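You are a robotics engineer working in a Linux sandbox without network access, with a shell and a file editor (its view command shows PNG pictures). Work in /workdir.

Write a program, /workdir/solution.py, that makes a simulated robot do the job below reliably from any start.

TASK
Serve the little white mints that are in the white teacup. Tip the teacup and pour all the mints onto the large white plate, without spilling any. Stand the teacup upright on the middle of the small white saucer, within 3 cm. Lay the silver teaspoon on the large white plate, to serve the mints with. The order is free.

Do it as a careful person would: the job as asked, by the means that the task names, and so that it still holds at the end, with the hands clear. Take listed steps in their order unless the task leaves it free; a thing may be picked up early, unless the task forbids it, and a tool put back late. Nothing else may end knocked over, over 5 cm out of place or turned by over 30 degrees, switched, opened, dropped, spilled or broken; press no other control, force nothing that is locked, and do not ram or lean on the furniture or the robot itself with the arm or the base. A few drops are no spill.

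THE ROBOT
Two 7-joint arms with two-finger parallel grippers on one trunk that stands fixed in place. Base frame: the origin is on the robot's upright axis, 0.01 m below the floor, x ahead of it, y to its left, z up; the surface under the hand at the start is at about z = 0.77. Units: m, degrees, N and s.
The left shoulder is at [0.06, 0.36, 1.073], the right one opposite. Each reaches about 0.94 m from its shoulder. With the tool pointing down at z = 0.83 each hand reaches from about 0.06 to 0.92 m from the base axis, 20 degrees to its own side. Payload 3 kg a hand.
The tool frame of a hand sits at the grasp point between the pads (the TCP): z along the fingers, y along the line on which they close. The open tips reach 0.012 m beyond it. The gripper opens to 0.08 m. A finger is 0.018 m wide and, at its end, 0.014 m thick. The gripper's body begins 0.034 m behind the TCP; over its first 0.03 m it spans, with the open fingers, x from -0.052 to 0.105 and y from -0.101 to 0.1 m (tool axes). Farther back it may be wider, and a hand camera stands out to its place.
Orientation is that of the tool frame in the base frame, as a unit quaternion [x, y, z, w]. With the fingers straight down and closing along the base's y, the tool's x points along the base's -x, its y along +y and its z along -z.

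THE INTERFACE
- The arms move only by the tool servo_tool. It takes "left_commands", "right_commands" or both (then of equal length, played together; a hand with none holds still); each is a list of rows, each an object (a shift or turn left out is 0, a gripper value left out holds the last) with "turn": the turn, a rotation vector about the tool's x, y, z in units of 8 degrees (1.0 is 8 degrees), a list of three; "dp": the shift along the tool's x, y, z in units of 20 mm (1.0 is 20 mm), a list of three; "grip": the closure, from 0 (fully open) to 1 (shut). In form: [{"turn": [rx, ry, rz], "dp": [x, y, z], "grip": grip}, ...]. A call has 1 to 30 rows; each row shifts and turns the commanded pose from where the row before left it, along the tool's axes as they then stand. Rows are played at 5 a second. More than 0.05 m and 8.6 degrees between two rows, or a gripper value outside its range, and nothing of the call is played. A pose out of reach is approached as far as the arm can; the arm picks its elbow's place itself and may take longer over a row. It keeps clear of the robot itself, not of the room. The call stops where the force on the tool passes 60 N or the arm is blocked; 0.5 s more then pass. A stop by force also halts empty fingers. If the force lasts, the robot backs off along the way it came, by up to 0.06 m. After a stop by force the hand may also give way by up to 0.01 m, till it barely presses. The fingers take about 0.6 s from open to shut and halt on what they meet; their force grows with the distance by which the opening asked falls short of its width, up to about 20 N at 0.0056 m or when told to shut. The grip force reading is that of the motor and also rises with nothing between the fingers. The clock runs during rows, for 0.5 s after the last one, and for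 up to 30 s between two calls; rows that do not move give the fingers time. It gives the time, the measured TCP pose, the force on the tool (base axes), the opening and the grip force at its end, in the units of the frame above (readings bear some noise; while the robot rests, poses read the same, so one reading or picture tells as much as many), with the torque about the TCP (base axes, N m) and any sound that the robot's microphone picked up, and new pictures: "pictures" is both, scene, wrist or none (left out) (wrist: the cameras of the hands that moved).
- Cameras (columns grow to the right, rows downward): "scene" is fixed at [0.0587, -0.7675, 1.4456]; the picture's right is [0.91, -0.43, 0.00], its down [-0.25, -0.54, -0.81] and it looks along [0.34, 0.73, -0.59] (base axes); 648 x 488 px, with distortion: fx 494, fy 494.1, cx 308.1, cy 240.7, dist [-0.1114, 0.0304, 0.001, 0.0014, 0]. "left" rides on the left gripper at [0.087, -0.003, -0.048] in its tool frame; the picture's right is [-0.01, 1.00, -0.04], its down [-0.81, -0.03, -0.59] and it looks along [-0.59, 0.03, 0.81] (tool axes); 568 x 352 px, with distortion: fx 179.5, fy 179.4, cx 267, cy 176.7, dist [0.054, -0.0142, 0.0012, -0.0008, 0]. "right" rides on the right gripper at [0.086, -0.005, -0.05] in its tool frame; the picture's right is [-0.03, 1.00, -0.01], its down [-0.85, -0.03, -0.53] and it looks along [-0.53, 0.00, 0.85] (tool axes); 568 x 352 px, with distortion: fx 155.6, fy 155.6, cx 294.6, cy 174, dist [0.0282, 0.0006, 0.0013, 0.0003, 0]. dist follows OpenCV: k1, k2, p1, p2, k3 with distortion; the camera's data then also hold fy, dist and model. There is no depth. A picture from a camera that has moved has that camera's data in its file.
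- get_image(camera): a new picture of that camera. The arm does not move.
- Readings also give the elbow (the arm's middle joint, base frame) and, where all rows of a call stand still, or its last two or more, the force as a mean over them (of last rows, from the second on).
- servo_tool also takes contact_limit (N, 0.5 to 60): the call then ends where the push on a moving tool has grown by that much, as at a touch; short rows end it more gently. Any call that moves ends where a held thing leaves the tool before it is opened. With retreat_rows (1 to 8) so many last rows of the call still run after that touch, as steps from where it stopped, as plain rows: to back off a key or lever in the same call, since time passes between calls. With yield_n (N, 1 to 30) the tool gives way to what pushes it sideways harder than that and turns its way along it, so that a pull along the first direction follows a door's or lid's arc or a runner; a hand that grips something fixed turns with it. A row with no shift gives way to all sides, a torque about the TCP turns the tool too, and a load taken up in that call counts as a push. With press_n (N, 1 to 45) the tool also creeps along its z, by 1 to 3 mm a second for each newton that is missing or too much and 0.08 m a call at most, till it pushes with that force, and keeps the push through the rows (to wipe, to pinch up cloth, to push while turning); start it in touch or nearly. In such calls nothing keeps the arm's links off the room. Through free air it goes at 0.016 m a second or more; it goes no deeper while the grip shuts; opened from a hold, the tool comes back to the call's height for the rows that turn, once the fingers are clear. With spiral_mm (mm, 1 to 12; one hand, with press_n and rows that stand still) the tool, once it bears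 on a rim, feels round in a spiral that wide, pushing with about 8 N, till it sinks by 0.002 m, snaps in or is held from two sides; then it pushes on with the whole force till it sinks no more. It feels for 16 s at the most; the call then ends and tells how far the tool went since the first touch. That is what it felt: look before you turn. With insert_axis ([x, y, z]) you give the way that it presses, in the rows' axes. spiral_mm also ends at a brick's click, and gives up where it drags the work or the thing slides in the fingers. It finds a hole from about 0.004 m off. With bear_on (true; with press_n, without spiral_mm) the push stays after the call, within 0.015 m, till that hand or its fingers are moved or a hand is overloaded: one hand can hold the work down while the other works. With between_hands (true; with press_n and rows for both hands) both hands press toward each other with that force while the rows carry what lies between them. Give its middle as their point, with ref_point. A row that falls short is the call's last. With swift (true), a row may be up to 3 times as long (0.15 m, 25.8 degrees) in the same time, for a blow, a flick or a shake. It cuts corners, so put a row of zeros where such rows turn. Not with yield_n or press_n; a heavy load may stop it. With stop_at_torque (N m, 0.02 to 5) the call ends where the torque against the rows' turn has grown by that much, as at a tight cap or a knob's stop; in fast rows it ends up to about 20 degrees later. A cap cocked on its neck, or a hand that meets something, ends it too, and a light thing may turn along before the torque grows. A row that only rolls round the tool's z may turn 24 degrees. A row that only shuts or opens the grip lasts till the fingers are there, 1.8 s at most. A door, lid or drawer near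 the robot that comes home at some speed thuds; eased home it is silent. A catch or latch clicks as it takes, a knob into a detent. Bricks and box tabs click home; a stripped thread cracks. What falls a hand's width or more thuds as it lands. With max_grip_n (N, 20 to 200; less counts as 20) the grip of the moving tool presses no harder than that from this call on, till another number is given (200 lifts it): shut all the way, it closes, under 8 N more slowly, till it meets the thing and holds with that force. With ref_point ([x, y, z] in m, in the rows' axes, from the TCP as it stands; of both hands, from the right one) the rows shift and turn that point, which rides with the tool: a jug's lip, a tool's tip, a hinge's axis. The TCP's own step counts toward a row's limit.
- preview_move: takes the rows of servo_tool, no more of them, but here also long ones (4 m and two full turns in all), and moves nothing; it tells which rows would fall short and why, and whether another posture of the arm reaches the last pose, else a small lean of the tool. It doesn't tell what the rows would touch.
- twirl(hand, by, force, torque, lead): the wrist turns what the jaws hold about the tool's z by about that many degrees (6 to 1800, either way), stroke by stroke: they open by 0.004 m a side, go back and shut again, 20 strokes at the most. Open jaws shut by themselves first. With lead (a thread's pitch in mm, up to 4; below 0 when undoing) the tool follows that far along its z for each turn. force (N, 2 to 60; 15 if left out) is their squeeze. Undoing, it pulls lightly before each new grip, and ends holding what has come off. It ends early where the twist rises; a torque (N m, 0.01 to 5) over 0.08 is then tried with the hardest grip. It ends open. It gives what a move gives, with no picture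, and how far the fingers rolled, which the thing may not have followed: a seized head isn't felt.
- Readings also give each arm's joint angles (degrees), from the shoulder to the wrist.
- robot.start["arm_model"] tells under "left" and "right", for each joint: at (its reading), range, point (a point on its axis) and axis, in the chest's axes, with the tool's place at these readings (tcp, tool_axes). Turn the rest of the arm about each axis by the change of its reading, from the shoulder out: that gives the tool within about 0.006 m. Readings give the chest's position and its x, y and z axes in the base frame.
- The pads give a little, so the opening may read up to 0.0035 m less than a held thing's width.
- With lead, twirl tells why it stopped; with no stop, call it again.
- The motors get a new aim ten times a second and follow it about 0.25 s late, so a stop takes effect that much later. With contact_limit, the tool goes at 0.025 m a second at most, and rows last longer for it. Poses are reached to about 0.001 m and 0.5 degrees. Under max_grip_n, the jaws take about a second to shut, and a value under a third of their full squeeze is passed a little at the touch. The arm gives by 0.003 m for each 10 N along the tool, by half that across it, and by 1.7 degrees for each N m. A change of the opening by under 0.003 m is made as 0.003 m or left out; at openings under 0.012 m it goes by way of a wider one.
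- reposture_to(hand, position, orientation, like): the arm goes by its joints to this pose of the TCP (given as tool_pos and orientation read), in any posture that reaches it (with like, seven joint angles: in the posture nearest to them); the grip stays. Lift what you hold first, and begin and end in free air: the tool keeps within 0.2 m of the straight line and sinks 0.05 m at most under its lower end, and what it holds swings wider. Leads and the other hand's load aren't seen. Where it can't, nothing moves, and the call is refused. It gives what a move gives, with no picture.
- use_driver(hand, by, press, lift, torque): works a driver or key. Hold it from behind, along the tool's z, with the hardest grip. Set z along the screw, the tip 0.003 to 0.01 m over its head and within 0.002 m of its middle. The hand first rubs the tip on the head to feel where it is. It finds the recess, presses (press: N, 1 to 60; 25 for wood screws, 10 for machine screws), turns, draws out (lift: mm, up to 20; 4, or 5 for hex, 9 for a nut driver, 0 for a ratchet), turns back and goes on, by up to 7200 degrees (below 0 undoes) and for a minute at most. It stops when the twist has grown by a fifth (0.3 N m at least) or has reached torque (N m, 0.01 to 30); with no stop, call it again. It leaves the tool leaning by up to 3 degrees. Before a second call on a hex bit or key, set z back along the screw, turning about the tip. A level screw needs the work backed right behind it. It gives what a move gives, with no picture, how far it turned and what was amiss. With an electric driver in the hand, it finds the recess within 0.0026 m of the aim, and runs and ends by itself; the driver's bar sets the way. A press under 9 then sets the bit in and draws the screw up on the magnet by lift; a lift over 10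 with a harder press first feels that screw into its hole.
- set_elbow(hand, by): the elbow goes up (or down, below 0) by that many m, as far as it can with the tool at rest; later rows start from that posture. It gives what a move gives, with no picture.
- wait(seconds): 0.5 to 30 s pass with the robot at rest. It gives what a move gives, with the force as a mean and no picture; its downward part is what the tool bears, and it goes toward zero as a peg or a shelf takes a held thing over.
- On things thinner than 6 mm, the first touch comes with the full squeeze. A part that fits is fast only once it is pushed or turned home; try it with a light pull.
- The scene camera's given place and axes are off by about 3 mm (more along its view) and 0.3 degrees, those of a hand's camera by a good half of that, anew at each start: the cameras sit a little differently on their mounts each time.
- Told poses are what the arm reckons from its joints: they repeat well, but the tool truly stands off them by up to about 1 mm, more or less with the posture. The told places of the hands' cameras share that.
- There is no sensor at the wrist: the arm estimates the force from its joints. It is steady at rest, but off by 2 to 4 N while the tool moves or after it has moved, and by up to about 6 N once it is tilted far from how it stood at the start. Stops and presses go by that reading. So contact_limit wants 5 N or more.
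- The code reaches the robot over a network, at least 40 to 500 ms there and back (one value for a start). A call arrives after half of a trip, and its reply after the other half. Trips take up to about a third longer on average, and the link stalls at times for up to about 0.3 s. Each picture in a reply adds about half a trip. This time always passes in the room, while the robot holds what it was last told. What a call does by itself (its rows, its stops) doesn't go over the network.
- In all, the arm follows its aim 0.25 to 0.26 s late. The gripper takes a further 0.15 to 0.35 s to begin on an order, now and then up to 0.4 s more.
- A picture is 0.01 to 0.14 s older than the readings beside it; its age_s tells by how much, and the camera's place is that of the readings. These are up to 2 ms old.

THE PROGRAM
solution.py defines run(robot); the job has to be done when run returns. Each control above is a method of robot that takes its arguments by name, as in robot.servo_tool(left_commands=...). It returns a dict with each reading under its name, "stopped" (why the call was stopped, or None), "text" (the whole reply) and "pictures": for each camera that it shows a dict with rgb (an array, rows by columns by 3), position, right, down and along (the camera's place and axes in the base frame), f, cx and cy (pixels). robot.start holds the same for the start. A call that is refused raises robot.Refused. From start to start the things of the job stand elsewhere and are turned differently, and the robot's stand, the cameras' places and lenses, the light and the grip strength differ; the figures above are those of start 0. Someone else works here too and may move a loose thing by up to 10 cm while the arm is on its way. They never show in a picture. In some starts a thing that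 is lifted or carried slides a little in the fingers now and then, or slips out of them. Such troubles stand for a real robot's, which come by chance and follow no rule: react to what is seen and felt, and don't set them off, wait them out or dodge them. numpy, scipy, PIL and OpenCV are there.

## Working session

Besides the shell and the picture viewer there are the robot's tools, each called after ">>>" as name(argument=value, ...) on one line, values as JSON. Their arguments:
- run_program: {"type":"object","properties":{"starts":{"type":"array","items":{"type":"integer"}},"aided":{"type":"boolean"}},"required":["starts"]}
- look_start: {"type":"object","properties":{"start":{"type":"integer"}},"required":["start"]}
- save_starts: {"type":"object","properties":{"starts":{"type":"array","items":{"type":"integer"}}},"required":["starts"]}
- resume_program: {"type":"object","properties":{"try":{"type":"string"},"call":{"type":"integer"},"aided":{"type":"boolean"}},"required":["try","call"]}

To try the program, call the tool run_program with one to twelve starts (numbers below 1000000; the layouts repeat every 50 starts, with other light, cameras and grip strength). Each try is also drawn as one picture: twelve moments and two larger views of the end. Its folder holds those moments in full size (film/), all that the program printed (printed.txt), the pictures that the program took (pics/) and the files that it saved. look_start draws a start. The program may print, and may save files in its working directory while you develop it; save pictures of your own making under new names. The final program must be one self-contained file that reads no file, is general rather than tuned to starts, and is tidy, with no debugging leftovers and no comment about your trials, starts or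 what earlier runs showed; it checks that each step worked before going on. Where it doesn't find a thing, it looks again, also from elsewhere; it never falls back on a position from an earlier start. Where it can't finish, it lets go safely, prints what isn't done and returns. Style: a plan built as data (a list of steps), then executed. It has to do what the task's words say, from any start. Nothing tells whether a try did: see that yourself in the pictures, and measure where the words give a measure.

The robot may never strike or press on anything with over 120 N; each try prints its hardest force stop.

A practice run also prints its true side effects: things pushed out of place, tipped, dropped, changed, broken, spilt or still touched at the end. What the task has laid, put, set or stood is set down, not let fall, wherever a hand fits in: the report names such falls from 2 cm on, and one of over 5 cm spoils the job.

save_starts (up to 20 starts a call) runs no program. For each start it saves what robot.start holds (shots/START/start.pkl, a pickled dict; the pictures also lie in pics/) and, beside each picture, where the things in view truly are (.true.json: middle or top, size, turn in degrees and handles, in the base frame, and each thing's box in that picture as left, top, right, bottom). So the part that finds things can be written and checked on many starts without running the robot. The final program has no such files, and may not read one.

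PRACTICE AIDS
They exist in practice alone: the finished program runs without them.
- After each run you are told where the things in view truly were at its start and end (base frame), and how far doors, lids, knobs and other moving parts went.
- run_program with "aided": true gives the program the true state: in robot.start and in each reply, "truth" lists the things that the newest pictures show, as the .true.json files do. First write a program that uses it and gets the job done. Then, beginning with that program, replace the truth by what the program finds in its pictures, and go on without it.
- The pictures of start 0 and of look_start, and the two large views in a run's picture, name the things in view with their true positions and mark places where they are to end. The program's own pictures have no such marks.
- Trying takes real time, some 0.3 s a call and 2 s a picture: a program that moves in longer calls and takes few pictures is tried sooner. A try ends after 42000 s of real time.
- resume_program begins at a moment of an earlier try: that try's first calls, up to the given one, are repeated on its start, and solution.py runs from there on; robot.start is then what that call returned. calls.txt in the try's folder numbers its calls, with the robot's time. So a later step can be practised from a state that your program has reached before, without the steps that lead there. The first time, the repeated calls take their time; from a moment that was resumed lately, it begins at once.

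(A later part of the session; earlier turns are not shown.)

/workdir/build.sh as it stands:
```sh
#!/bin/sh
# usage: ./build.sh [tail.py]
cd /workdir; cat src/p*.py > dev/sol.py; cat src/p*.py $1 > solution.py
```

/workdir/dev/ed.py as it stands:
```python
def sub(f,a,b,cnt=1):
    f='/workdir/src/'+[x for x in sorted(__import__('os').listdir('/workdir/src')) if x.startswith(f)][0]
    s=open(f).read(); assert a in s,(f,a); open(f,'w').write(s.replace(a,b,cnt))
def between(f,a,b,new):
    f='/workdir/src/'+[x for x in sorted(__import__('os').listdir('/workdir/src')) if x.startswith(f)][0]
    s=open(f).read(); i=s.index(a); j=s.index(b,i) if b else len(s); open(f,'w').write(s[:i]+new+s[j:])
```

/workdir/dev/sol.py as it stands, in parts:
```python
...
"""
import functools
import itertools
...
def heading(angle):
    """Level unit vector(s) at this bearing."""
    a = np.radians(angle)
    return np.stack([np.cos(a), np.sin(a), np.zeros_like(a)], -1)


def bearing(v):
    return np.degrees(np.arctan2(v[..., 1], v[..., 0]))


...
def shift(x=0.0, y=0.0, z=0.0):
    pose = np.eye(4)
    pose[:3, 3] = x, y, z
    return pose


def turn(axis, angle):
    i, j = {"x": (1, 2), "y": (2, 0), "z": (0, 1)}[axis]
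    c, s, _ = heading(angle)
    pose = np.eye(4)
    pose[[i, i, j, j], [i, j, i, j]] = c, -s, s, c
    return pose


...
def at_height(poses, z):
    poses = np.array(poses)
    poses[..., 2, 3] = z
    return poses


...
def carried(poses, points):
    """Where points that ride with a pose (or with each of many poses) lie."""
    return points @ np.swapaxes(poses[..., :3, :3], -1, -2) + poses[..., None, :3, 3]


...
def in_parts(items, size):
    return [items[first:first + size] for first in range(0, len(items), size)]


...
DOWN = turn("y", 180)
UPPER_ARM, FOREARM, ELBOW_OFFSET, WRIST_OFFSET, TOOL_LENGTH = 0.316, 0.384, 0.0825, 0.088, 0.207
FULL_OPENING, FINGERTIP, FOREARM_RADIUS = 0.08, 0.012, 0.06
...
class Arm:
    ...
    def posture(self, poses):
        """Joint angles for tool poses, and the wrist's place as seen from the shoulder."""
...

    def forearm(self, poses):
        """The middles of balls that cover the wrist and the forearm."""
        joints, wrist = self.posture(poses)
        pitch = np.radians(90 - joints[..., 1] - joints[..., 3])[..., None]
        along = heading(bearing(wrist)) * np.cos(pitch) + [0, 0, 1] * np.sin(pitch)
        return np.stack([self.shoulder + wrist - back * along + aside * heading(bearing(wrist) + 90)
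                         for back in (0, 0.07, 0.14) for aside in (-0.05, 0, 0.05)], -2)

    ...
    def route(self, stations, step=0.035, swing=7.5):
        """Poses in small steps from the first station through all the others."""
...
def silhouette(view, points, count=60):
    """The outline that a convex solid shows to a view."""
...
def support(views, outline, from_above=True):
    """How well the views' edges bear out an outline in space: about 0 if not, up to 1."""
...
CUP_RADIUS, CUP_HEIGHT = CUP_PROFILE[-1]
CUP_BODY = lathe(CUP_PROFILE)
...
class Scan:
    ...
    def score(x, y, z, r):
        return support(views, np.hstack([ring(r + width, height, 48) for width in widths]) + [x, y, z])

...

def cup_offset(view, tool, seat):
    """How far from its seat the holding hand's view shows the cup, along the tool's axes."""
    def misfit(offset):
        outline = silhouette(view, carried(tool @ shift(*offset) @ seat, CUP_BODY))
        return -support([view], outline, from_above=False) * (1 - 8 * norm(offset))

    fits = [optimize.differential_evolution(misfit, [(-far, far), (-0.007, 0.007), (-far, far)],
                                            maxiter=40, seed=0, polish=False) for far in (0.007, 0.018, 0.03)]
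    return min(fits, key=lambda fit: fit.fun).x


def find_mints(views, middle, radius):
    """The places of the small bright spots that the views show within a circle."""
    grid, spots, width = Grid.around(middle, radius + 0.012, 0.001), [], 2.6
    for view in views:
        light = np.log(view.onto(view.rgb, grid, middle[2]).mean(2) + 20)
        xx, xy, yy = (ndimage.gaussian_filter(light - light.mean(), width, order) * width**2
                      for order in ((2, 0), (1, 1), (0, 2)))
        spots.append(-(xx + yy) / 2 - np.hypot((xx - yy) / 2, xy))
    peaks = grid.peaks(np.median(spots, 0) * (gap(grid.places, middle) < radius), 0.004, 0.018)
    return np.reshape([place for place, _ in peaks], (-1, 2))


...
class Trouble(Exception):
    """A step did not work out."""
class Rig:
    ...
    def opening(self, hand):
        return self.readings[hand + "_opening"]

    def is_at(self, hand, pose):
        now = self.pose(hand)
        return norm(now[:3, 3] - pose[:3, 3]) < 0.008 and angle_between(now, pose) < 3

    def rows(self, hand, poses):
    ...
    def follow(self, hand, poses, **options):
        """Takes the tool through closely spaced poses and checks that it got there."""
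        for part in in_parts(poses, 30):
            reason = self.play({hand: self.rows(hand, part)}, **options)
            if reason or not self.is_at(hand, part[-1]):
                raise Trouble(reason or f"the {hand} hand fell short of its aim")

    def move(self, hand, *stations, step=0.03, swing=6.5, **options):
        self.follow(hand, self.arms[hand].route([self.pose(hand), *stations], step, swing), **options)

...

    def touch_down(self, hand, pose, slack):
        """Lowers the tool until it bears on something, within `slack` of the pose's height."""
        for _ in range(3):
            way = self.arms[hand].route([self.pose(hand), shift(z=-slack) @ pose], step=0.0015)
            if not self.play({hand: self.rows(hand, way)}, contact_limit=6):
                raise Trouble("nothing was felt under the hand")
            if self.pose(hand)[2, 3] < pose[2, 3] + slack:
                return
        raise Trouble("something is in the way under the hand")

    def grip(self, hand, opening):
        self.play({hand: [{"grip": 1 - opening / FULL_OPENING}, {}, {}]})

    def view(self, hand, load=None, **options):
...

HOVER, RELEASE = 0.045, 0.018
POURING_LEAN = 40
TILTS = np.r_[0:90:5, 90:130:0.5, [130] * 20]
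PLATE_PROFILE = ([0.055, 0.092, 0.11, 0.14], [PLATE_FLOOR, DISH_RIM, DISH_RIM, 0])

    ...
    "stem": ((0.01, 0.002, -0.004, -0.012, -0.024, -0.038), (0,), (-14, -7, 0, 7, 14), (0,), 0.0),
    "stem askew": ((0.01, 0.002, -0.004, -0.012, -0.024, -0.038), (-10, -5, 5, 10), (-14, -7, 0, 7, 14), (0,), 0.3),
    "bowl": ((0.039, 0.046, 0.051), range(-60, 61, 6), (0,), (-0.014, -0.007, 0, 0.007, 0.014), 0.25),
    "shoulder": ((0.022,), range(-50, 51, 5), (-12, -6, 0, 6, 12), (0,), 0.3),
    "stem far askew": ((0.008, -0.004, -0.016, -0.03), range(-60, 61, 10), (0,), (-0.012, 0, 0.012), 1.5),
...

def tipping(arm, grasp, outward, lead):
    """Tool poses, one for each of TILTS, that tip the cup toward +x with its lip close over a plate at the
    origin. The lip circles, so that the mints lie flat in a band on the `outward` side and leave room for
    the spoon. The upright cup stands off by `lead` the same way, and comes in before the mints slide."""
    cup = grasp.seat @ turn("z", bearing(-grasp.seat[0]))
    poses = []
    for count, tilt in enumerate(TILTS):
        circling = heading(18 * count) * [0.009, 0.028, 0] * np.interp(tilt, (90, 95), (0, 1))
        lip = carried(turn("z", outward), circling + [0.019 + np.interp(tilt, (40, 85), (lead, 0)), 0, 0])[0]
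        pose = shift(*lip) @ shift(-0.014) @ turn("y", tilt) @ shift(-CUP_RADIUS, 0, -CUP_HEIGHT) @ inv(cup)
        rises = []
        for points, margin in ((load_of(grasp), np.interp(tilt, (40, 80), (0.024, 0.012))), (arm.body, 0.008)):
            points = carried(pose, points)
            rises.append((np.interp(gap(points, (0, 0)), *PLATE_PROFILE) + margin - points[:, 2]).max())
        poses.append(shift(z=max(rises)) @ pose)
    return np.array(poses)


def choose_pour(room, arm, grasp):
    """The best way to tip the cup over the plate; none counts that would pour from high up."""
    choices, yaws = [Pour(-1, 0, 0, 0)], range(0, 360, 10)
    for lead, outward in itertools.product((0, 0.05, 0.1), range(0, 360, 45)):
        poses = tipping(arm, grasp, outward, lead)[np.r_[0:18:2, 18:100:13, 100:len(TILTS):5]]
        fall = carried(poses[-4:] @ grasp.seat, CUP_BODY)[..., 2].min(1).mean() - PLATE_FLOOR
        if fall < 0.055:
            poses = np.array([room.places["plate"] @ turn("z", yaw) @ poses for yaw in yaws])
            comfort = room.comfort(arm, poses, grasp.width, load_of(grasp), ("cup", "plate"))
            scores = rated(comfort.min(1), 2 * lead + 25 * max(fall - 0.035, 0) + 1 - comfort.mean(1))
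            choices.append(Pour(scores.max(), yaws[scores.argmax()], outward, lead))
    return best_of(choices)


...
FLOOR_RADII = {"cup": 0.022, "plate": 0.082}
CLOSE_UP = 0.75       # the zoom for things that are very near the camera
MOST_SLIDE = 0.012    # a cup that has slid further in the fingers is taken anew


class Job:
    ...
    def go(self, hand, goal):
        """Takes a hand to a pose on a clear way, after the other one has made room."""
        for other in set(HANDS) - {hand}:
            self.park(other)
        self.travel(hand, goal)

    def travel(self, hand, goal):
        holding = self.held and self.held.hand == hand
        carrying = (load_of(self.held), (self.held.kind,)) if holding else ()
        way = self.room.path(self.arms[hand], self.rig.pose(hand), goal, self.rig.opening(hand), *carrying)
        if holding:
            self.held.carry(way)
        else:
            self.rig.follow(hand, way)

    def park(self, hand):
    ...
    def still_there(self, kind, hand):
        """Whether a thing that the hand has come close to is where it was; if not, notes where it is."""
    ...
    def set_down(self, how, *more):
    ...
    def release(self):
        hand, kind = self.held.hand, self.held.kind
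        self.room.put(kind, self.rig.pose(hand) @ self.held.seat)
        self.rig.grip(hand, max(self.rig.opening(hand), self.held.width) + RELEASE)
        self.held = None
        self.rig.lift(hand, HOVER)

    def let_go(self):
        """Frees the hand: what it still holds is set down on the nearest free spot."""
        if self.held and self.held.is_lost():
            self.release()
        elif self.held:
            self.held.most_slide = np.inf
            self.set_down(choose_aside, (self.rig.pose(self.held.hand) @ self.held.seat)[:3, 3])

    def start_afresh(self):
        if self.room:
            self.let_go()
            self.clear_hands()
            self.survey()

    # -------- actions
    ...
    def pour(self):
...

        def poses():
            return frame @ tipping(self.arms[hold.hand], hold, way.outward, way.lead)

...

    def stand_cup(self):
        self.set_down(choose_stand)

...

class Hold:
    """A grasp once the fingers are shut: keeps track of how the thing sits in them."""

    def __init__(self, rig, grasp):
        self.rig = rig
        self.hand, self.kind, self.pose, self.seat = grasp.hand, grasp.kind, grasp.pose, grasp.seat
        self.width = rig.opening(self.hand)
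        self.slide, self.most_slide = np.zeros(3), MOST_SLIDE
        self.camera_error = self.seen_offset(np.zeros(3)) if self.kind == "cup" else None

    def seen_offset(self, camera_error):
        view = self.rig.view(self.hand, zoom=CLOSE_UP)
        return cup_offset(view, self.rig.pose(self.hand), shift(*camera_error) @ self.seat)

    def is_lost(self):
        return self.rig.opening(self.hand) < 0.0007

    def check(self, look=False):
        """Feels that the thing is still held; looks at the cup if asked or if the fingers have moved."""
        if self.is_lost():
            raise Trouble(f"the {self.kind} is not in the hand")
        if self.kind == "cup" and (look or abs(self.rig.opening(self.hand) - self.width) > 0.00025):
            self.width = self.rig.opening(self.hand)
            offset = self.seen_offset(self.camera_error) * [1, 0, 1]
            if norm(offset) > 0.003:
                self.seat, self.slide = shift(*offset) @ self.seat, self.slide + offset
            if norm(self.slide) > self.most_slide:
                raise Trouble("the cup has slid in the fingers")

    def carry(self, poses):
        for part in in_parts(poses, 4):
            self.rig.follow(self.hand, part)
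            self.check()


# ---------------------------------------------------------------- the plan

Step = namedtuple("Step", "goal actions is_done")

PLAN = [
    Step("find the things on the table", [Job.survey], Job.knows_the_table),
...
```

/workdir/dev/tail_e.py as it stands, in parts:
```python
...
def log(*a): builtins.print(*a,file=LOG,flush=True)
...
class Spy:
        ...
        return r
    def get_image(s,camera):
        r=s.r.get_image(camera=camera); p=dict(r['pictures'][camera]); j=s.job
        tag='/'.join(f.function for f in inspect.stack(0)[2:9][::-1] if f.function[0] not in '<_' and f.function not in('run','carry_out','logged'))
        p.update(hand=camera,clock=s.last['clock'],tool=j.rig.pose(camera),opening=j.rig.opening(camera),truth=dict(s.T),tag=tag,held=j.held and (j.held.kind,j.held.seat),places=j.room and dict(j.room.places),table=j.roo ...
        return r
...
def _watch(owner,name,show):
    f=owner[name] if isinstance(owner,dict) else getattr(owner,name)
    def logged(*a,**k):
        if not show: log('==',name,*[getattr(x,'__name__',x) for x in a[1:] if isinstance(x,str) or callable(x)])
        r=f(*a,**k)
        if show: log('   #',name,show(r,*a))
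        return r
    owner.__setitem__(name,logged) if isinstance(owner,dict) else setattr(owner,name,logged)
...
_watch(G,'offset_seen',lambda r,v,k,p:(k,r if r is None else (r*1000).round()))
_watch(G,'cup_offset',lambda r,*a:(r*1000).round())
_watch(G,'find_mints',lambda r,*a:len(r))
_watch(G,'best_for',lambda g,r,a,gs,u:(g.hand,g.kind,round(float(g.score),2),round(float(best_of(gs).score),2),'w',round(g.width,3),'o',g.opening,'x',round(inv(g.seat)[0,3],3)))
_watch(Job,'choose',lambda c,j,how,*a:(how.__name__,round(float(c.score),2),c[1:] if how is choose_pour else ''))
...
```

```bash
cd /workdir/dev && cat > e1.py <<'E'
from ed import *
# elbow
sub('p2','''    def forearm(self, poses):''','''    def elbow_height(self, pose):
        cos, sin, _ = heading(self.posture(pose)[0][1])
        return self.shoulder[2] + UPPER_ARM * cos - ELBOW_OFFSET * sin

    def forearm(self, poses):''')
sub('p5','''        for part in in_parts(poses, 30):
            reason = self.play({hand: self.rows(hand, part)}, **options)
            if reason or not self.is_at(hand, part[-1]):
                raise Trouble(reason or f"the {hand} hand fell short of its aim")
''','''        for part in in_parts(poses, 20):
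            reason = self.play({hand: self.rows(hand, part)}, **options)
            if reason or not self.is_at(hand, part[-1]):
                raise Trouble(reason or f"the {hand} hand fell short of its aim")

    def raise_elbow(self, hand):
        """Brings an elbow that has drifted aside back on top, where the plans count on it."""
        sunk = self.arms[hand].elbow_height(self.pose(hand)) - self.readings[hand + "_elbow"][2]
        if sunk > 0.02:
            with contextlib.suppress(self.robot.Refused):
                self.readings = self.robot.set_elbow(hand=hand, by=float(sunk))
''')
sub('p1','import functools','import contextlib\nimport functools')
sub('p5','''        self.play({hand: [{"grip": 1 - opening / FULL_OPENING}, {}, {}]})
''','''        if abs(self.opening(hand) - opening) > 0.002:
            self.play({hand: [{"grip": 1 - min(opening / FULL_OPENING, 1)}, {}, {}]})
''')
sub('p8','''        if holding:
            self.held.carry(way)
        else:
            self.rig.follow(hand, way)
''','''        for part in in_parts(way, 20):
            if holding:
                self.held.carry(part)
            else:
                self.rig.follow(hand, part)
            self.rig.raise_elbow(hand)
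''')
sub('p5','in_parts(poses, 20)','in_parts(poses, 30)')
# seat
between('p4','def cup_offset','def find_mints','''def fit_cup(view, pose_for, spans):
    """The values within their spans whose pose of the cup a close view bears out best, and the score."""
    def misfit(values):
        return -support([view], silhouette(view, carried(pose_for(*values), CUP_BODY)), from_above=False)

    fit = optimize.differential_evolution(misfit, spans, maxiter=50, seed=0, polish=False)
    return fit.x, -fit.fun


''')
between('p8','class Hold:','    def carry','''class Hold:
    """A grasp once the fingers are shut: keeps track of how the thing sits in them."""

    def __init__(self, rig, grasp):
        self.rig, self.grasp = rig, grasp
        self.hand, self.kind, self.pose, self.seat = grasp.hand, grasp.kind, grasp.pose, grasp.seat
        self.width = rig.opening(self.hand)
        self.slip = np.zeros(2)
        self.tries_to_let_go = 0
        if self.kind == "cup":
            self.camera_error, _ = fit_cup(rig.view(self.hand, zoom=CLOSE_UP), self.cup_seen(), [(-0.007, 0.007)] * 3)

    def slipped(self, swing, slide):
        """The seat of a cup that has swung about the pads and slid along its own axis."""
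        return turn("y", swing) @ self.grasp.seat @ shift(z=-slide)

    def cup_seen(self):
        """How the cup's pose in the camera's view depends on the camera's error and on a new slip."""
        tool = self.rig.pose(self.hand)
        return lambda x, y, z, *slip: tool @ shift(x, y, z) @ (self.slipped(*slip) if slip else self.seat)

    def look_for_slip(self):
        view = self.rig.view(self.hand, zoom=CLOSE_UP)
        play = [(error - 0.002, error + 0.002) for error in self.camera_error]
        _, unchanged = fit_cup(view, self.cup_seen(), play)
        values, changed = fit_cup(view, self.cup_seen(), play + [(-40, 2), (-0.002, 0.03)])
        if changed > max(1.25 * unchanged, 0.33):
            self.slip, self.seat = values[3:], self.slipped(*values[3:])

    def is_lost(self):
        return self.rig.opening(self.hand) < 0.0007

    def check(self, look=False):
        """Feels that the thing is still held; looks at the cup if asked or if the fingers have moved."""
        if self.is_lost():
            raise Trouble(f"the {self.kind} is not in the hand")
        if self.kind == "cup" and (look or abs(self.rig.opening(self.hand) - self.width) > 0.00025):
            self.width = self.rig.opening(self.hand)
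            self.look_for_slip()
            if any(abs(self.slip) > MOST_SLIP) and not self.tries_to_let_go:
                raise Trouble("the cup has slipped in the fingers")

''')
sub('p8','''CLOSE_UP = 0.75       # the zoom for things that are very near the camera
MOST_SLIDE = 0.012    # a cup that has slid further in the fingers is taken anew
''','''CLOSE_UP = 0.75            # the zoom for things that are very near the camera
MOST_SLIP = (12, 0.011)    # a cup that has swung or slid further in the fingers is taken anew
''')
between('p8','    def let_go','    def start_afresh','''    def let_go(self):
        """Frees the hand: what it still holds is set down on the nearest free spot or, failing that, where it is."""
        hold = self.held
        if hold and not hold.is_lost():
            hold.tries_to_let_go += 1
            tool = self.rig.pose(hold.hand)
            if hold.tries_to_let_go <= 3:
                self.set_down(choose_aside, (tool @ hold.seat)[:3, 3])
            else:
                self.rig.feel_down(hold.hand, at_height(tool, self.room.table))
        if self.held:
            self.release()

''')
between('p5','    def touch_down','    def grip','''    def feel_down(self, hand, pose):
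        """Goes slowly toward a pose; tells whether a touch stopped the tool on the way."""
        way = self.arms[hand].route([self.pose(hand), pose], step=0.0015)
        return bool(self.play({hand: self.rows(hand, way)}, contact_limit=6))

    def touch_down(self, hand, pose, slack):
        """Lowers the tool until it bears on something, within `slack` of the pose's height."""
        for _ in range(3):
            if not self.feel_down(hand, shift(z=-slack) @ pose):
                raise Trouble("nothing was felt under the hand")
            if self.pose(hand)[2, 3] < pose[2, 3] + slack:
                return
        raise Trouble("something is in the way under the hand")

''')
# pour
sub('p7','''HOVER, RELEASE = 0.045, 0.018
POURING_LEAN = 40
TILTS = np.r_[0:90:5, 90:130:0.5, [130] * 20]
''','''HOVER, RELEASE = 0.055, 0.018
POURING_LEAN = 40
TILTS = np.r_[0:90:5, 90:130:0.5, [130] * 40]
SHAKES = np.r_[np.zeros(len(TILTS) - 32), np.minimum(np.arange(32) / 24, 1) * (-1) ** np.arange(32)]
''')
between('p7','def tipping','        rises = []','''def tipping(arm, grasp, outward, lead, rows=slice(None)):
    """Tool poses for rows of TILTS that tip the cup toward +x with its lip close over a plate at the origin.
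    The lip circles, so that the mints lie flat in a band on the `outward` side and leave room for the spoon,
    and at the end it shakes out the last ones. The upright cup stands off by `lead` the same way, and comes
    in before the mints slide."""
    cup = grasp.seat @ turn("z", bearing(-grasp.seat[0]))
    poses = []
    for row, tilt, shake in np.c_[np.arange(len(TILTS)), TILTS, SHAKES][rows]:
        circling = heading(18 * row) * [0.009, 0.028, 0] * (np.interp(tilt, (90, 95), (0, 1)) - abs(shake) / 2)
        lip = carried(turn("z", outward), circling + [0.019 + np.interp(tilt, (40, 85), (lead, 0)), 0, 0])[0]
        pose = (shift(*lip) @ shift(0.012 * shake - 0.014) @ turn("y", tilt)
                @ shift(-CUP_RADIUS, 0, -CUP_HEIGHT) @ inv(cup))
''')
sub('p7','(0.024, 0.012)','(0.024, 0.016)')
sub('p7','tipping(arm, grasp, outward, lead)[np.r_[0:18:2, 18:100:13, 100:len(TILTS):5]]','tipping(arm, grasp, outward, lead, np.r_[0:18:2, 18:100:13, 100:120:5, -2, -1])')
between('p8','        def poses():','    def stand_cup','''        def poses(rows):
            return frame @ tipping(self.arms[hold.hand], hold, way.outward, way.lead, rows)

        self.go(hold.hand, *poses([0]))
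        try:
            hold.carry(poses(TILTS <= 40))
            if not self.still_there("plate", hold.hand):
                raise Trouble("the plate has moved")
            for stage in in_parts(np.nonzero(TILTS > 40)[0], 13):
                self.rig.raise_elbow(hold.hand)
                hold.check(look=True)
                self.rig.move(hold.hand, *poses(stage))
                self.poured = True
        finally:
            if not hold.is_lost():
                tilt = np.degrees(np.arccos(np.clip((self.rig.pose(hold.hand) @ hold.seat)[2, 2], -1, 1)))
                back = [self.rig.pose(hold.hand), *poses(TILTS <= min(tilt, 90))[::-1]]
                self.rig.move(hold.hand, *shift(z=0.012) @ back, step=0.01, swing=5)

''')
sub('p7','(0,), 0.3),\n    "bowl"','(0,), 0.6),\n    "bowl"')
sub('p7','(-12, -6, 0, 6, 12), (0,), 0.3)','(-12, -6, 0, 6, 12), (0,), 0.8)')
E
python e1.py; cd ..; grep -h -E 'best_for.*spoon|awry|HELD.*spoon' runs/018*/log.txt | cut -c1-130
python - <<'E'
s=open('/workdir/dev/tail_e.py').read()
s=s.replace("_watch(G,'cup_offset',lambda r,*a:(r*1000).round())","_watch(G,'fit_cup',lambda r,*a:((r[0]*[1000,1000,1000,1,1000][:len(r[0])]).round(),round(r[1],2)))")
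s=s.replace("    def get_image(s,camera):","""    def set_elbow(s,hand,by):
        z=s.last[hand+'_elbow'][2]
        try: r=s.last=s.r.set_elbow(hand=hand,by=by)
        except Exception as e: log('   ELBOW refused',by,e); raise
        log('   elbow',r['clock'],round(by,3),round(r[hand+'_elbow'][2]-z,3),np.array(r[hand+'_tool_pos']),np.round(r[hand+'_joint angles']).astype(int),r['stopped'] or ''); return r
    def get_image(s,camera):""")
s=s.replace("round(inv(g.seat)[0,3],3)))","round(inv(g.seat)[0,3],3),'ypr',Rotation.from_matrix((inv(r.places[g.kind])@g.pose@DOWN)[:3,:3]).as_euler('ZXY',True).round()))")
open('/workdir/dev/tail_e.py','w').write(s)
E
./build.sh dev/tail_e.py && python -c "import solution" && rm -f log.txt && cat dev/t11.py
```

```text
   # best_for ('left', 'spoon', 0.48, 0.66, 'w', 0.034, 'o', 0.07, 'x', 0.038)
   HELD 1157.6 teaspoon [-1. -1.  1.] tilt 7 planned 0 op 0.0294
   # best_for ('left', 'spoon', 0.08, 0.1, 'w', 0.006, 'o', 0.03, 'x', -0.004)
   HELD 371.0 teaspoon [ 1. -3. -1.] tilt 101 planned 0 op 0.0018
!! Trying to lay the spoon on the plate: the spoon lies awry in the fingers
   HELD 417.6 teaspoon [ 2. -6. -5.] tilt 4 planned 0 op 0.0198
   # best_for ('left', 'spoon', 0.52, 0.64, 'w', 0.006, 'o', 0.06, 'x', 0.022)
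   HELD 638.3 teaspoon [10. -3.  1.] tilt 83 planned 0 op 0.0018
!! Trying to lay the spoon on the plate: the spoon lies awry in the fingers
   HELD 671.6 teaspoon [11. -4. -2.] tilt 13 planned 0 op 0.0198
   # best_for ('left', 'spoon', 0.53, 0.7, 'w', 0.006, 'o', 0.03, 'x', -0.012)
   HELD 897.5 teaspoon [-5. -1. -2.] tilt 9 planned 0 op 0.0054
   # best_for ('left', 'spoon', 0.0, 0.33, 'w', 0.006, 'o', 0.04, 'x', 0.014)
   HELD 553.9 teaspoon [-4.  2.  3.] tilt 0 planned 0 op 0.0283
   HELD 558.2 teaspoon [-4.  5.  2.] tilt 1 planned 0 op 0.0277
   HELD 565.2 teaspoon [-4.  7.  0.] tilt 3 planned 0 op 0.0274
   # best_for ('right', 'spoon', 0.8, 1.0, 'w', 0.006, 'o', 0.03, 'x', 0.011)
   HELD 644.6 teaspoon [-3.  0.  1.] tilt 6 planned 0 op 0.0047
   HELD 647.6 teaspoon [-11.  -1. -27.] tilt 6 planned 0 op 0.0
   # best_for ('right', 'spoon', 0.82, 1.0, 'w', 0.006, 'o', 0.03, 'x', 0.011)
   HELD 788.6 teaspoon [-1.  0.  2.] tilt 11 planned 0 op 0.0044
   HELD 804.7 teaspoon [-4.  7.  1.] tilt 13 planned 0 op 0.0224
from t5 import *
for n in ([int(a) for a in sys.argv[1:]] or range(20)):
    rig,room=setup(n); t0=time.time(); A=rig.arms; out=[n]
    def way(g,a,b,load=True):
        try:
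            c=(load_of(g),(g.kind,)) if load else (); w=room.path(A[g.hand],a,b,g.width if load else g.opening,*c)
            return '[%d up%d c%.1f]'%(len(w),(carried(w,load_of(g))[...,2].min(1).max()-room.table)*1000,room.comfort(A[g.hand],w,g.width,*c,slack=5).min())
        except Trouble: return 'NOWAY'
    G=[g for a in A.values() for g in cup_grasps(room,a)]; g=best_for(room,A,G,(choose_stand,choose_pour)); arm=A[g.hand]; out+=[g.hand[0],'%.2f/%.2f'%(g.score,best_of(G).score)]
    if g.score>0:
        p=choose_pour(room,arm,g); s=choose_stand(room,arm,g); P=room.places['plate']@turn('z',p.yaw)@tipping(arm,g,p.outward,p.lead)
        out+=[p[1:],'fall',round((carried(P[-20:]@g.seat,CUP_BODY)[...,2].min(1).mean()-room.table-.007)*1000),way(g,shift(z=.026)@g.pose,P[0]),way(g,shift(z=.015)@P[0],shift(z=.035)@s.pose)]
        room.mints['plate']=carried(room.places['plate']@turn('z',p.yaw+p.outward),lathe([(.3,0),(.65,0),(1,0)],12)*[.02,.04,0]+[.02,0,0])[:,:2]
    room.put('cup',room.places['saucer']); t1=time.time()
    G=[g for a in A.values() for g in spoon_grasps(room,a)]; g=best_for(room,A,G,(choose_lay,)); e=best_of(G); out+=['| SPOON',g.hand[0],'%.2f/%.2f'%(g.score,e.score)]
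    relay=g.score<=.15*e.score; g=e if relay else g; s=(choose_aside if relay else choose_lay)(room,A[g.hand],g)
    out+=['w%d o%d x%d'%(g.width*1000,g.opening*1000,inv(g.seat)[0,3]*1000),'RELAY'*int(relay),way(g,PARKED[g.hand],shift(z=HOVER)@g.pose,0),way(g,shift(z=.026)@g.pose,shift(z=.035)@s.pose)]
    print(*out,'t',round(t1-t0),round(time.time()-t1),flush=True)
```

```bash
cd /workdir/dev && (python t11.py 0 2 3 8 9 > ../tmp/o1 & python t11.py 11 14 18 5 7 > ../tmp/o2; wait; cat ../tmp/o1 ../tmp/o2)
```

```text
0 r 0.56/1.00 (80, 270, 0.1) fall 37 [30 up52 c0.8] [46 up52 c0.7] | SPOON l 0.43/0.59 w35 o60 x38  [54 up335 c1.0] [38 up52 c0.8] t 4 8
2 r 0.46/1.00 (70, 270, 0.05) fall 37 [34 up52 c0.8] [32 up52 c0.7] | SPOON l 0.18/0.26 w6 o30 x-26  [61 up344 c0.9] [54 up143 c0.8] t 4 9
3 r 0.84/1.00 (70, 270, 0.05) fall 37 [19 up51 c0.8] [22 up52 c0.7] | SPOON l 0.13/0.17 w6 o30 x-4  [61 up352 c0.7] [50 up130 c0.6] t 2 9
8 r 0.44/1.00 (70, 270, 0.05) fall 37 [28 up52 c0.8] [46 up52 c0.7] | SPOON l 0.12/0.16 w32 o50 x45  [56 up337 c0.9] [87 up91 c0.3] t 4 10
9 r 0.72/1.00 (80, 270, 0.05) fall 37 [27 up51 c0.8] [42 up52 c0.7] | SPOON l 0.02/0.15 w6 o50 x23  [57 up345 c0.9] [62 up130 c0.5] t 4 11
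11 r 0.90/1.00 (110, 45, 0) fall 37 [29 up52 c0.3] [47 up49 c0.7] | SPOON l 0.00/0.30 w31 o70 x39 RELAY [59 up347 c1.0] [35 up104 c0.7] t 4 9
14 r 0.70/1.00 (120, 180, 0) fall 36 [30 up52 c0.8] [46 up52 c0.7] | SPOON l 0.02/0.10 w37 o70 x36  [55 up348 c0.6] [73 up117 c0.3] t 5 11
18 r 0.97/1.00 (120, 225, 0) fall 37 [22 up52 c0.8] [32 up52 c0.7] | SPOON l 0.06/0.07 w6 o50 x-4  [52 up336 c1.0] [46 up104 c0.8] t 4 9
5 r 0.69/1.00 (90, 180, 0) fall 36 [22 up52 c0.8] [36 up52 c0.7] | SPOON l 0.88/1.00 w6 o30 x10  [54 up339 c1.0] [22 up52 c0.8] t 5 8
7 r 1.00/1.00 (90, 180, 0) fall 36 [23 up51 c0.8] [38 up52 c0.7] | SPOON l 0.83/0.96 w6 o30 x11  [61 up350 c1.0] [28 up52 c0.7] t 4 10
```

>>> run_program(starts=[111,100,152,158,159,164,168,155], aided=true)

```text
start 111: the program ran to its end; ended at 486 s after 218 calls; force stops 0; side effects: none; picture: runs/019_start111/film.png
truly, at the start (base frame, m): teacup middle [0.667, -0.152, 0.789], turned 29.0 degrees; side plate middle [0.457, -0.519, 0.768], turned 54.0 degrees; saucer top [0.44, 0.192, 0.764], turned 168.0 degrees; teaspoon middle [0.813, 0.124, 0.765], turned 100.0 degrees; saucer middle [0.44, 0.192, 0.768], turned 168.0 degrees; poetry book middle [0.685, -0.497, 0.791], turned 83.0 degrees
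truly, at the end (base frame, m): teacup middle [0.449, 0.182, 0.795], turned -50.0 degrees; side plate middle [0.457, -0.518, 0.768], turned 54.0 degrees; teaspoon middle [0.471, -0.501, 0.773], turned -44.0 degrees
truly, parts that move: kettle lid turns from 0 (shut) to 82 (open) degrees: -0 at the start, -0 to -0 on the way, -0 at the end

start 100: the program did not end by itself; ended at 463 s after 199 calls; force stops 0; side effects: none; picture: runs/019_start100/film.png
truly, at the start (base frame, m): teacup middle [0.466, 0.086, 0.801], turned -167.0 degrees; side plate middle [0.346, -0.34, 0.78], turned 55.0 degrees; saucer top [0.396, 0.289, 0.776], turned 59.0 degrees; teaspoon middle [0.715, 0.135, 0.777], turned 102.0 degrees; tumbler middle [0.587, 0.172, 0.816], turned 42.0 degrees; mug middle [0.704, 0.288, 0.817], turned -148.0 degrees; tea timer middle [0.72, -0.017, 0.828], turned 85.0 degrees; sugar bowl lid middle [0.854, 0.143, 0.846], turned 77.0 degrees; mug middle [0.575, 0.39, 0.817], turned -156.0 degrees; teapot lid middle [0.919, 0.283, 0.899], turned 100.0 degrees; sugar bowl middle [0.854, 0.143, 0.802], turned 77.0 degrees; milk jug middle [0.775, 0.404, 0.82], turned -141.0 degrees; saucer middle [0.396, 0.289, 0.78], turned 59.0 degrees; poetry book middle [0.612, -0.419, 0.802], turned 78.0 degrees; teapot middle [0.92, 0.28, 0.829], turned 100.0 degrees; travel book middle [0.612, -0.419, 0.782], turned 91.0 degrees
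truly, at the end (base frame, m): teacup middle [0.38, 0.279, 0.807], turned -124.0 degrees; side plate middle [0.346, -0.34, 0.78], turned 55.0 degrees; saucer top [0.396, 0.289, 0.776], turned 59.0 degrees; teaspoon middle [0.786, 0.131, 0.777], turned 104.0 degrees; tea timer middle [0.72, -0.017, 0.828], turned 85.0 degrees; sugar bowl lid middle [0.854, 0.143, 0.846], turned 77.0 degrees; poetry book middle [0.612, -0.419, 0.802], turned 78.0 degrees; sugar bowl middle [0.854, 0.143, 0.802], turned 77.0 degrees; travel book middle [0.612, -0.419, 0.782], turned 91.0 degrees; lid middle [1.0, 0.078, 0.877], turned 102.0 degrees; lid middle [0.919, -0.573, 0.858], turned 88.0 degrees; tumbler middle [0.587, 0.172, 0.816], turned 42.0 degrees; tea tin middle [1.0, 0.078, 0.826], turned 102.0 degrees; teapot lid middle [0.919, 0.283, 0.899], turned 100.0 degrees; biscuit tin middle [0.919, -0.573, 0.812], turned 88.0 degrees; mug middle [0.704, 0.288, 0.817], turned -148.0 degrees
truly, parts that move: kettle lid turns from 0 (shut) to 82 (open) degrees: -0 at the start, -0 to -0 on the way, -0 at the end

start 152: the program did not end by itself; ended at 32 s after 28 calls; force stops 0; side effects: none; picture: runs/019_start152/film.png
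truly, at the start (base frame, m): teacup middle [0.641, 0.001, 0.791], turned -178.0 degrees; side plate middle [0.37, -0.446, 0.77], turned -3.0 degrees; saucer top [0.455, -0.091, 0.766], turned 19.0 degrees; teaspoon middle [0.815, 0.088, 0.767], turned -82.0 degrees; poetry book middle [0.614, -0.486, 0.791], turned 51.0 degrees; travel book middle [0.614, -0.486, 0.771], turned 64.0 degrees; tea timer middle [0.779, -0.048, 0.823], turned 62.0 degrees; tumbler middle [0.654, 0.181, 0.806], turned 75.0 degrees; saucer middle [0.455, -0.091, 0.77], turned 19.0 degrees; mug middle [0.706, 0.289, 0.807], turned 139.0 degrees; sugar bowl lid middle [0.91, 0.084, 0.836], turned 74.0 degrees
truly, at the end (base frame, m): teacup middle [0.641, 0.001, 0.791], turned -178.0 degrees; side plate middle [0.37, -0.446, 0.77], turned -3.0 degrees; saucer top [0.455, -0.091, 0.766], turned 19.0 degrees; teaspoon middle [0.815, 0.088, 0.767], turned -82.0 degrees; tea timer middle [0.779, -0.048, 0.823], turned 62.0 degrees; sugar bowl lid middle [0.91, 0.084, 0.836], turned 74.0 degrees; poetry book middle [0.614, -0.486, 0.791], turned 51.0 degrees; travel book middle [0.614, -0.486, 0.771], turned 64.0 degrees; sugar bowl middle [0.91, 0.084, 0.792], turned 74.0 degrees; tumbler middle [0.654, 0.181, 0.806], turned 75.0 degrees; lid middle [0.9, -0.64, 0.848], turned 141.0 degrees; lid middle [1.034, 0.072, 0.867], turned 119.0 degrees; mug middle [0.706, 0.289, 0.807], turned 139.0 degrees; biscuit tin middle [0.9, -0.64, 0.802], turned 141.0 degrees; tea tin middle [1.034, 0.072, 0.816], turned 119.0 degrees; teapot lid middle [1.025, 0.251, 0.889], turned 47.0 degrees
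truly, parts that move: kettle lid turns from 0 (shut) to 82 (open) degrees: -0 at the start, -0 to -0 on the way, -0 at the end

start 158: the program ran to its end; ended at 731 s after 262 calls; force stops 0; side effects: none; picture: runs/019_start158/film.png
truly, at the start (base frame, m): teacup middle [0.6, 0.03, 0.799], turned 96.0 degrees; side plate middle [0.396, -0.357, 0.778], turned 22.0 degrees; saucer top [0.439, 0.293, 0.774], turned -124.0 degrees; teaspoon middle [0.796, 0.21, 0.775], turned 79.0 degrees; tumbler middle [0.621, 0.21, 0.814], turned 138.0 degrees; saucer middle [0.439, 0.293, 0.778], turned -124.0 degrees; tea timer middle [0.765, 0.077, 0.828], turned 95.0 degrees; poetry book middle [0.714, -0.44, 0.799], turned 124.0 degrees; travel book middle [0.714, -0.44, 0.78], turned 137.0 degrees; mug middle [0.779, 0.351, 0.815], turned -165.0 degrees
truly, at the end (base frame, m): teacup middle [0.435, 0.3, 0.805], turned 147.0 degrees; side plate middle [0.396, -0.357, 0.778], turned 22.0 degrees; teaspoon middle [0.388, -0.371, 0.781], turned -35.0 degrees; water jug middle [0.643, 0.787, 0.873], turned 88.0 degrees
truly, parts that move: kettle lid turns from 0 (shut) to 82 (open) degrees: -0 at the start, -0 to -0 on the way, -0 at the end

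start 159: the program ran to its end; ended at 1018 s after 498 calls; force stops 0; side effects: none; picture: runs/019_start159/film.png
truly, at the start (base frame, m): teacup middle [0.595, -0.097, 0.791], turned 126.0 degrees; side plate middle [0.378, -0.453, 0.77], turned -163.0 degrees; saucer top [0.418, 0.127, 0.766], turned -33.0 degrees; teaspoon middle [0.785, 0.215, 0.767], turned 77.0 degrees; tumbler middle [0.685, 0.169, 0.806], turned 53.0 degrees; poetry book middle [0.642, -0.489, 0.792], turned 97.0 degrees; saucer middle [0.418, 0.127, 0.77], turned -33.0 degrees; tea timer middle [0.749, 0.003, 0.821], turned 108.0 degrees; travel book middle [0.642, -0.489, 0.772], turned 110.0 degrees; mug middle [0.702, 0.296, 0.808], turned -153.0 degrees
truly, at the end (base frame, m): teacup middle [0.417, 0.118, 0.797], turned -98.0 degrees; side plate middle [0.377, -0.454, 0.77], turned -164.0 degrees; saucer top [0.418, 0.127, 0.766], turned -33.0 degrees; teaspoon middle [0.36, -0.48, 0.775], turned -28.0 degrees; napkin middle [0.573, -0.722, 0.762], its own corners [[0.67, -0.828, 0.761], [0.67, -0.822, 0.762], [0.663, -0.823, 0.763], [0.659, -0.826, 0.764]], 26% lying open
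truly, parts that move: kettle lid turns from 0 (shut) to 82 (open) degrees: -0 at the start, -0 to -0 on the way, -0 at the end; spray bottle trigger turns from 0 (shut) to 20 (open) degrees: -0 at the start, -0 to -0 on the way, -0 at the end

start 164: the program ran to its end; ended at 590 s after 225 calls; force stops 0; side effects: none; picture: runs/019_start164/film.png
truly, at the start (base frame, m): teacup middle [0.715, 0.014, 0.788], turned 47.0 degrees; side plate middle [0.468, -0.41, 0.767], turned -5.0 degrees; saucer top [0.378, 0.274, 0.763], turned -139.0 degrees; teaspoon middle [0.734, 0.293, 0.764], turned -85.0 degrees; tumbler middle [0.644, 0.269, 0.803], turned 103.0 degrees; tea timer middle [0.786, 0.174, 0.818], turned 97.0 degrees; poetry book middle [0.727, -0.338, 0.789], turned 112.0 degrees; travel book middle [0.727, -0.338, 0.769], turned 125.0 degrees; saucer middle [0.378, 0.274, 0.767], turned -139.0 degrees; sugar bowl lid middle [0.851, 0.304, 0.833], turned 81.0 degrees
truly, at the end (base frame, m): teacup middle [0.382, 0.285, 0.794], turned 64.0 degrees; side plate middle [0.468, -0.41, 0.767], turned -5.0 degrees; saucer top [0.378, 0.274, 0.763], turned -139.0 degrees; teaspoon middle [0.473, -0.445, 0.772], turned -178.0 degrees; water jug middle [0.584, 0.751, 0.862], turned 144.0 degrees; mug middle [0.596, 0.545, 0.805], turned 129.0 degrees

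start 168: the program ran to its end; ended at 659 s after 259 calls; force stops 0; side effects: none; picture: runs/019_start168/film.png
truly, at the start (base frame, m): teacup middle [0.646, 0.056, 0.8], turned -169.0 degrees; side plate middle [0.408, -0.225, 0.779], turned -142.0 degrees; saucer top [0.439, 0.2, 0.775], turned 150.0 degrees; teaspoon middle [0.703, 0.215, 0.776], turned -101.0 degrees; saucer middle [0.439, 0.2, 0.779], turned 150.0 degrees; tumbler middle [0.606, 0.257, 0.815], turned 109.0 degrees; mug middle [0.623, 0.368, 0.817], turned -147.0 degrees; tea timer middle [0.75, 0.085, 0.827], turned 106.0 degrees; sugar bowl lid middle [0.801, 0.195, 0.845], turned 72.0 degrees; mug middle [0.611, 0.539, 0.817], turned 144.0 degrees; sugar bowl middle [0.801, 0.195, 0.802], turned 72.0 degrees
truly, at the end (base frame, m): teacup middle [0.434, 0.19, 0.806], turned -137.0 degrees; side plate middle [0.41, -0.23, 0.779], turned -139.0 degrees; teaspoon middle [0.389, -0.228, 0.783], turned -101.0 degrees; water jug middle [0.595, 0.708, 0.874], turned 91.0 degrees; mug middle [0.611, 0.539, 0.817], turned 144.0 degrees

start 155: the program ran to its end; ended at 646 s after 255 calls; force stops 0; side effects: none; picture: runs/019_start155/film.png
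truly, at the start (base frame, m): teacup middle [0.393, 0.021, 0.797], turned 123.0 degrees; side plate middle [0.458, -0.211, 0.776], turned 74.0 degrees; saucer top [0.381, 0.187, 0.773], turned 169.0 degrees; teaspoon middle [0.623, 0.151, 0.774], turned -163.0 degrees; tumbler middle [0.569, 0.316, 0.812], turned 57.0 degrees; sugar bowl lid middle [0.819, 0.295, 0.842], turned 140.0 degrees; tea timer middle [0.749, 0.147, 0.825], turned 95.0 degrees; mug middle [0.696, 0.406, 0.814], turned 150.0 degrees; sugar bowl middle [0.819, 0.295, 0.799], turned 140.0 degrees; milk jug middle [0.768, 0.536, 0.816], turned 148.0 degrees
truly, at the end (base frame, m): side plate middle [0.459, -0.212, 0.776], turned 75.0 degrees; teaspoon middle [0.446, -0.197, 0.78], turned -139.0 degrees; water jug middle [0.537, 0.816, 0.871], turned 62.0 degrees; mug middle [0.632, 0.578, 0.814], turned -147.0 degrees
```

```bash
cd /workdir; for n in 100 152; do ls runs/019_start$n; tail -c 600 runs/019_start$n/printed.txt; tail -4 runs/019_start$n/log.txt | cut -c1-150; tail -2 runs/019_start$n/calls.txt | cut -c1-200; done; free -m; cat /sys/fs/cgroup/memory.max /sys/fs/cgroup/memory.events /sys/fs/cgroup/memory.peak 2>/dev/null; dmesg 2>/dev/null | tail -3; ls -la --time-style=full-iso runs/019_*/log.txt | cut -c30-
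```

```text
calls.txt
film
film.png
log.txt
pics
printed.txt
solution.py
   # find ('cup', (array([0.387, 0.29 , 0.777]), -124))
   # spoon 0.25
   # spoon 0.23
   # find ('spoon', (array([0.786, 0.132, 0.77 ]), 102))
198 461.7 s get_image
199 462.2 s get_image
calls.txt
film
film.png
log.txt
pics
printed.txt
solution.py
   # find ('saucer', (array([ 0.456, -0.094,  0.756]), 0))
   # find ('cup', (array([0.654, 0.001, 0.756]), -176))
   # spoon 0.27
   # find ('spoon', (array([0.815, 0.089, 0.756]), -81))
27 31.6 s get_image
28 32.0 s get_image
               total        used        free      shared  buff/cache   available
Mem:            3983         344        3516          13         345        3639
Swap:              0           0           0
3 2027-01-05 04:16:34.524337493 +0000 runs/019_start100/log.txt
2 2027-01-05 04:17:50.380340693 +0000 runs/019_start111/log.txt
6 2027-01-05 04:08:04.224315970 +0000 runs/019_start152/log.txt
7 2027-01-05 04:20:56.303008706 +0000 runs/019_start155/log.txt
8 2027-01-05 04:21:34.356350140 +0000 runs/019_start158/log.txt
9 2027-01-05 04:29:34.121299588 +0000 runs/019_start159/log.txt
5 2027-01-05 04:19:27.353120224 +0000 runs/019_start164/log.txt
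0 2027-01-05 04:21:18.753416543 +0000 runs/019_start168/log.txt
```

```bash
cd /workdir && cat > dev/rep.sh <<'E'
#!/bin/sh
for r in /workdir/runs/$1*; do echo "${r##*/} elbow:$(grep -c 'elbow ' $r/log.txt)"; grep -E '!! [TN]|MOVED|HELD|best_for|ELBOW|Error' $r/log.txt | grep -v -E 'HELD.*teacup.*tilt [0-5] planned [01] op 0.00' | sed -E 's/Trying to [^:]*://; s/ +/ /g; s/array//; s/[(),\x27]//g' | cut -c1-140; done
E
chmod +x dev/rep.sh; dev/rep.sh 019
```

```text
019_start100 elbow:4
 # best_for right cup 0.52 1.0 w 0.005 o 0.032 x -0.034 ypr [-120. 5. -40.]
 HELD 217.2 teacup [-4. -1. -5.] tilt 6 planned 0 op 0.0046
 HELD 240.1 teacup [-3. 1. -2.] tilt 5 planned 5 op 0.0046
 HELD 241.9 teacup [ 5. -6. -3.] tilt 0 planned 5 op 0.0226
 # best_for left spoon 0.58 0.62 w 0.034 o 0.07 x 0.038 ypr [-150. 0. 10.]
 MOVED 395.8 teaspoon [0.715 0.135 0.777] 102.0 -> [0.786 0.131 0.777] 104.0 18
 HELD 402.0 teaspoon [-14. -75. -24.] tilt 18 planned 0 op 0.0
!! the spoon is not in the hand
019_start111 elbow:3
 # best_for right cup 0.65 1.0 w 0.005 o 0.032 x -0.012 ypr [-160. 5. -40.]
 HELD 192.2 teacup [-1. 4. -7.] tilt 0 planned 0 op 0.0227
 # best_for left spoon 0.0 0.33 w 0.006 o 0.04 x 0.014 ypr [-0. -7. 40.]
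 HELD 348.9 teaspoon [-3. 0. 3.] tilt 0 planned 0 op 0.0283
 # best_for right spoon 0.82 1.0 w 0.006 o 0.03 x 0.011 ypr [-0. 0. 10.]
 HELD 439.6 teaspoon [-3. -0. 1.] tilt 8 planned 0 op 0.0048
019_start152 elbow:0
019_start155 elbow:4
 # best_for right cup 0.69 1.0 w 0.005 o 0.032 x 0.027 ypr [ 45. 5. -40.]
 # best_for left spoon 0.67 1.0 w 0.006 o 0.03 x 0.01 ypr [180. 0. -0.]
 MOVED 383.9 teaspoon [0.623 0.151 0.774] -163.0 -> [0.662 0.203 0.774] -162.0 18
!! the spoon is not where it was
 MOVED 393.2 teaspoon [0.662 0.203 0.774] -162.0 -> [0.683 0.228 0.774] -165.0 0
 # best_for left spoon 0.51 0.73 w 0.032 o 0.06 x 0.039 ypr [156. 0. -0.]
 HELD 564.9 teaspoon [-2. -1. 2.] tilt 0 planned 0 op 0.0296
 HELD 584.0 teaspoon [-2. 1. 4.] tilt 2 planned 0 op 0.0296
 HELD 585.7 teaspoon [-1. 5. 3.] tilt 13 planned 0 op 0.0476
019_start158 elbow:6
 # best_for right cup 0.46 1.0 w 0.005 o 0.032 x -0.025 ypr [-35. 5. -40.]
 HELD 267.9 teacup [-3. -3. -4.] tilt 0 planned 0 op 0.023
 # best_for left spoon 0.07 0.1 w 0.032 o 0.05 x 0.046 ypr [24. 0. -0.]
 MOVED 432.2 teaspoon [0.796 0.21 0.775] 79.0 -> [0.748 0.247 0.775] 83.0 9
!! the spoon has moved
 # best_for left spoon 0.11 0.17 w 0.006 o 0.06 x 0.02 ypr [-25. -12. -20.]
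 MOVED 632.6 teaspoon [0.748 0.247 0.775] 83.0 -> [0.742 0.256 0.775] 58.0 21
 HELD 634.1 teaspoon [ 6. -0. -8.] tilt 21 planned 0 op 0.0037
 HELD 645.8 teaspoon [ 4. 1. -4.] tilt 80 planned 0 op 0.0012
 HELD 666.0 teaspoon [ 3. 9. -18.] tilt 18 planned 0 op 0.0213
019_start159 elbow:56
 # best_for right cup 0.68 1.0 w 0.005 o 0.032 x -0.04 ypr [-75. 5. -40.]
!! the plate is not where it was
 HELD 145.2 teacup [-2. -3. -1.] tilt 7 planned 5 op 0.0043
 HELD 146.6 teacup [ 2. -6. -3.] tilt 0 planned 5 op 0.0223
 # best_for right cup 0.65 1.0 w 0.005 o 0.032 x -0.036 ypr [-60. 5. -40.]
!! the plate is not where it was
 # best_for right cup 0.6 1.0 w 0.005 o 0.032 x -0.04 ypr [-75. 5. -40.]
!! the plate is not where it was
 HELD 481.2 teacup [-6. -1. -6.] tilt 0 planned 0 op 0.0221
 # best_for right cup 0.74 1.0 w 0.005 o 0.032 x -0.04 ypr [-75. 5. -40.]
 HELD 625.6 teacup [-3. 1. 1.] tilt 35 planned 33 op 0.0038
 # best_for left spoon 0.01 0.21 w 0.006 o 0.05 x 0.023 ypr [-160. -12. -10.]
 MOVED 873.2 teaspoon [0.785 0.215 0.767] 77.0 -> [0.796 0.219 0.767] 73.0 18
 HELD 874.4 teaspoon [-4. 3. 2.] tilt 18 planned 0 op 0.0348
 HELD 882.9 teaspoon [-5. -5. 2.] tilt 18 planned 0 op 0.0322
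 # best_for right spoon 0.55 1.0 w 0.006 o 0.03 x 0.013 ypr [-0. 0. 30.]
 HELD 973.3 teaspoon [ 1. 0. -1.] tilt 17 planned 0 op 0.0046
 HELD 990.7 teaspoon [ 0. 8. -4.] tilt 8 planned 0 op 0.0223
 MOVED 992.5 teaspoon [0.359 -0.486 0.776] -25.0 -> [0.36 -0.48 0.775] -28.0 13
019_start164 elbow:3
 # best_for right cup 0.54 1.0 w 0.005 o 0.032 x 0.022 ypr [ 35. 5. -40.]
 HELD 194.7 teacup [-1. -3. 6.] tilt 135 planned 130 op 0.0054
 HELD 199.0 teacup [ 2. -1. 3.] tilt 126 planned 130 op 0.0051
 HELD 241.7 teacup [ 0. -1. 2.] tilt 9 planned 9 op 0.0045
 HELD 252.1 teacup [-4. -3. -2.] tilt 0 planned 9 op 0.0227
 # best_for left spoon 0.01 0.13 w 0.038 o 0.07 x 0.036 ypr [138. 0. 30.]
 MOVED 407.8 teaspoon [0.734 0.293 0.764] -85.0 -> [0.738 0.297 0.767] -103.0 79
 HELD 409.3 teaspoon [ 1. -14. -3.] tilt 78 planned 0 op 0.0058
 HELD 433.5 teaspoon [ -1. -13. -8.] tilt 18 planned 0 op 0.0234
 # best_for right spoon 0.64 1.0 w 0.006 o 0.03 x 0.009 ypr [ 0. 0. -10.]
 HELD 524.8 teaspoon [-1. 1. 1.] tilt 18 planned 0 op 0.0045
 HELD 547.2 teaspoon [-4. -8. -1.] tilt 12 planned 0 op 0.0224
019_start168 elbow:3
 # best_for right cup 0.97 1.0 w 0.005 o 0.032 x -0.03 ypr [-130. 5. -40.]
 HELD 140.3 teacup [-1. 4. -2.] tilt 4 planned 4 op 0.0048
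 HELD 172.7 teacup [-3. 2. -1.] tilt 119 planned 118 op 0.0044
 # best_for left spoon 0.04 0.05 w 0.006 o 0.07 x -0.016 ypr [-60. 0. -0.]
 MOVED 374.5 teaspoon [0.703 0.215 0.776] -101.0 -> [0.695 0.271 0.776] -100.0 18
 MOVED 378.2 teaspoon [0.695 0.271 0.776] -100.0 -> [0.702 0.246 0.776] -106.0 8
 HELD 379.5 teaspoon [-18. -18. -36.] tilt 0 planned 0 op 0.0
!! the spoon is not in the hand
 # best_for left spoon 0.08 0.1 w 0.039 o 0.08 x 0.037 ypr [-48. 0. -20.]
 MOVED 559.6 teaspoon [0.701 0.247 0.776] -106.0 -> [0.702 0.254 0.777] -113.0 4
 HELD 561.5 teaspoon [-2. 6. 0.] tilt 4 planned 1 op 0.0323
 MOVED 592.4 side plate [0.408 -0.225 0.779] -142.0 -> [0.41 -0.23 0.779] -139.0 0
```

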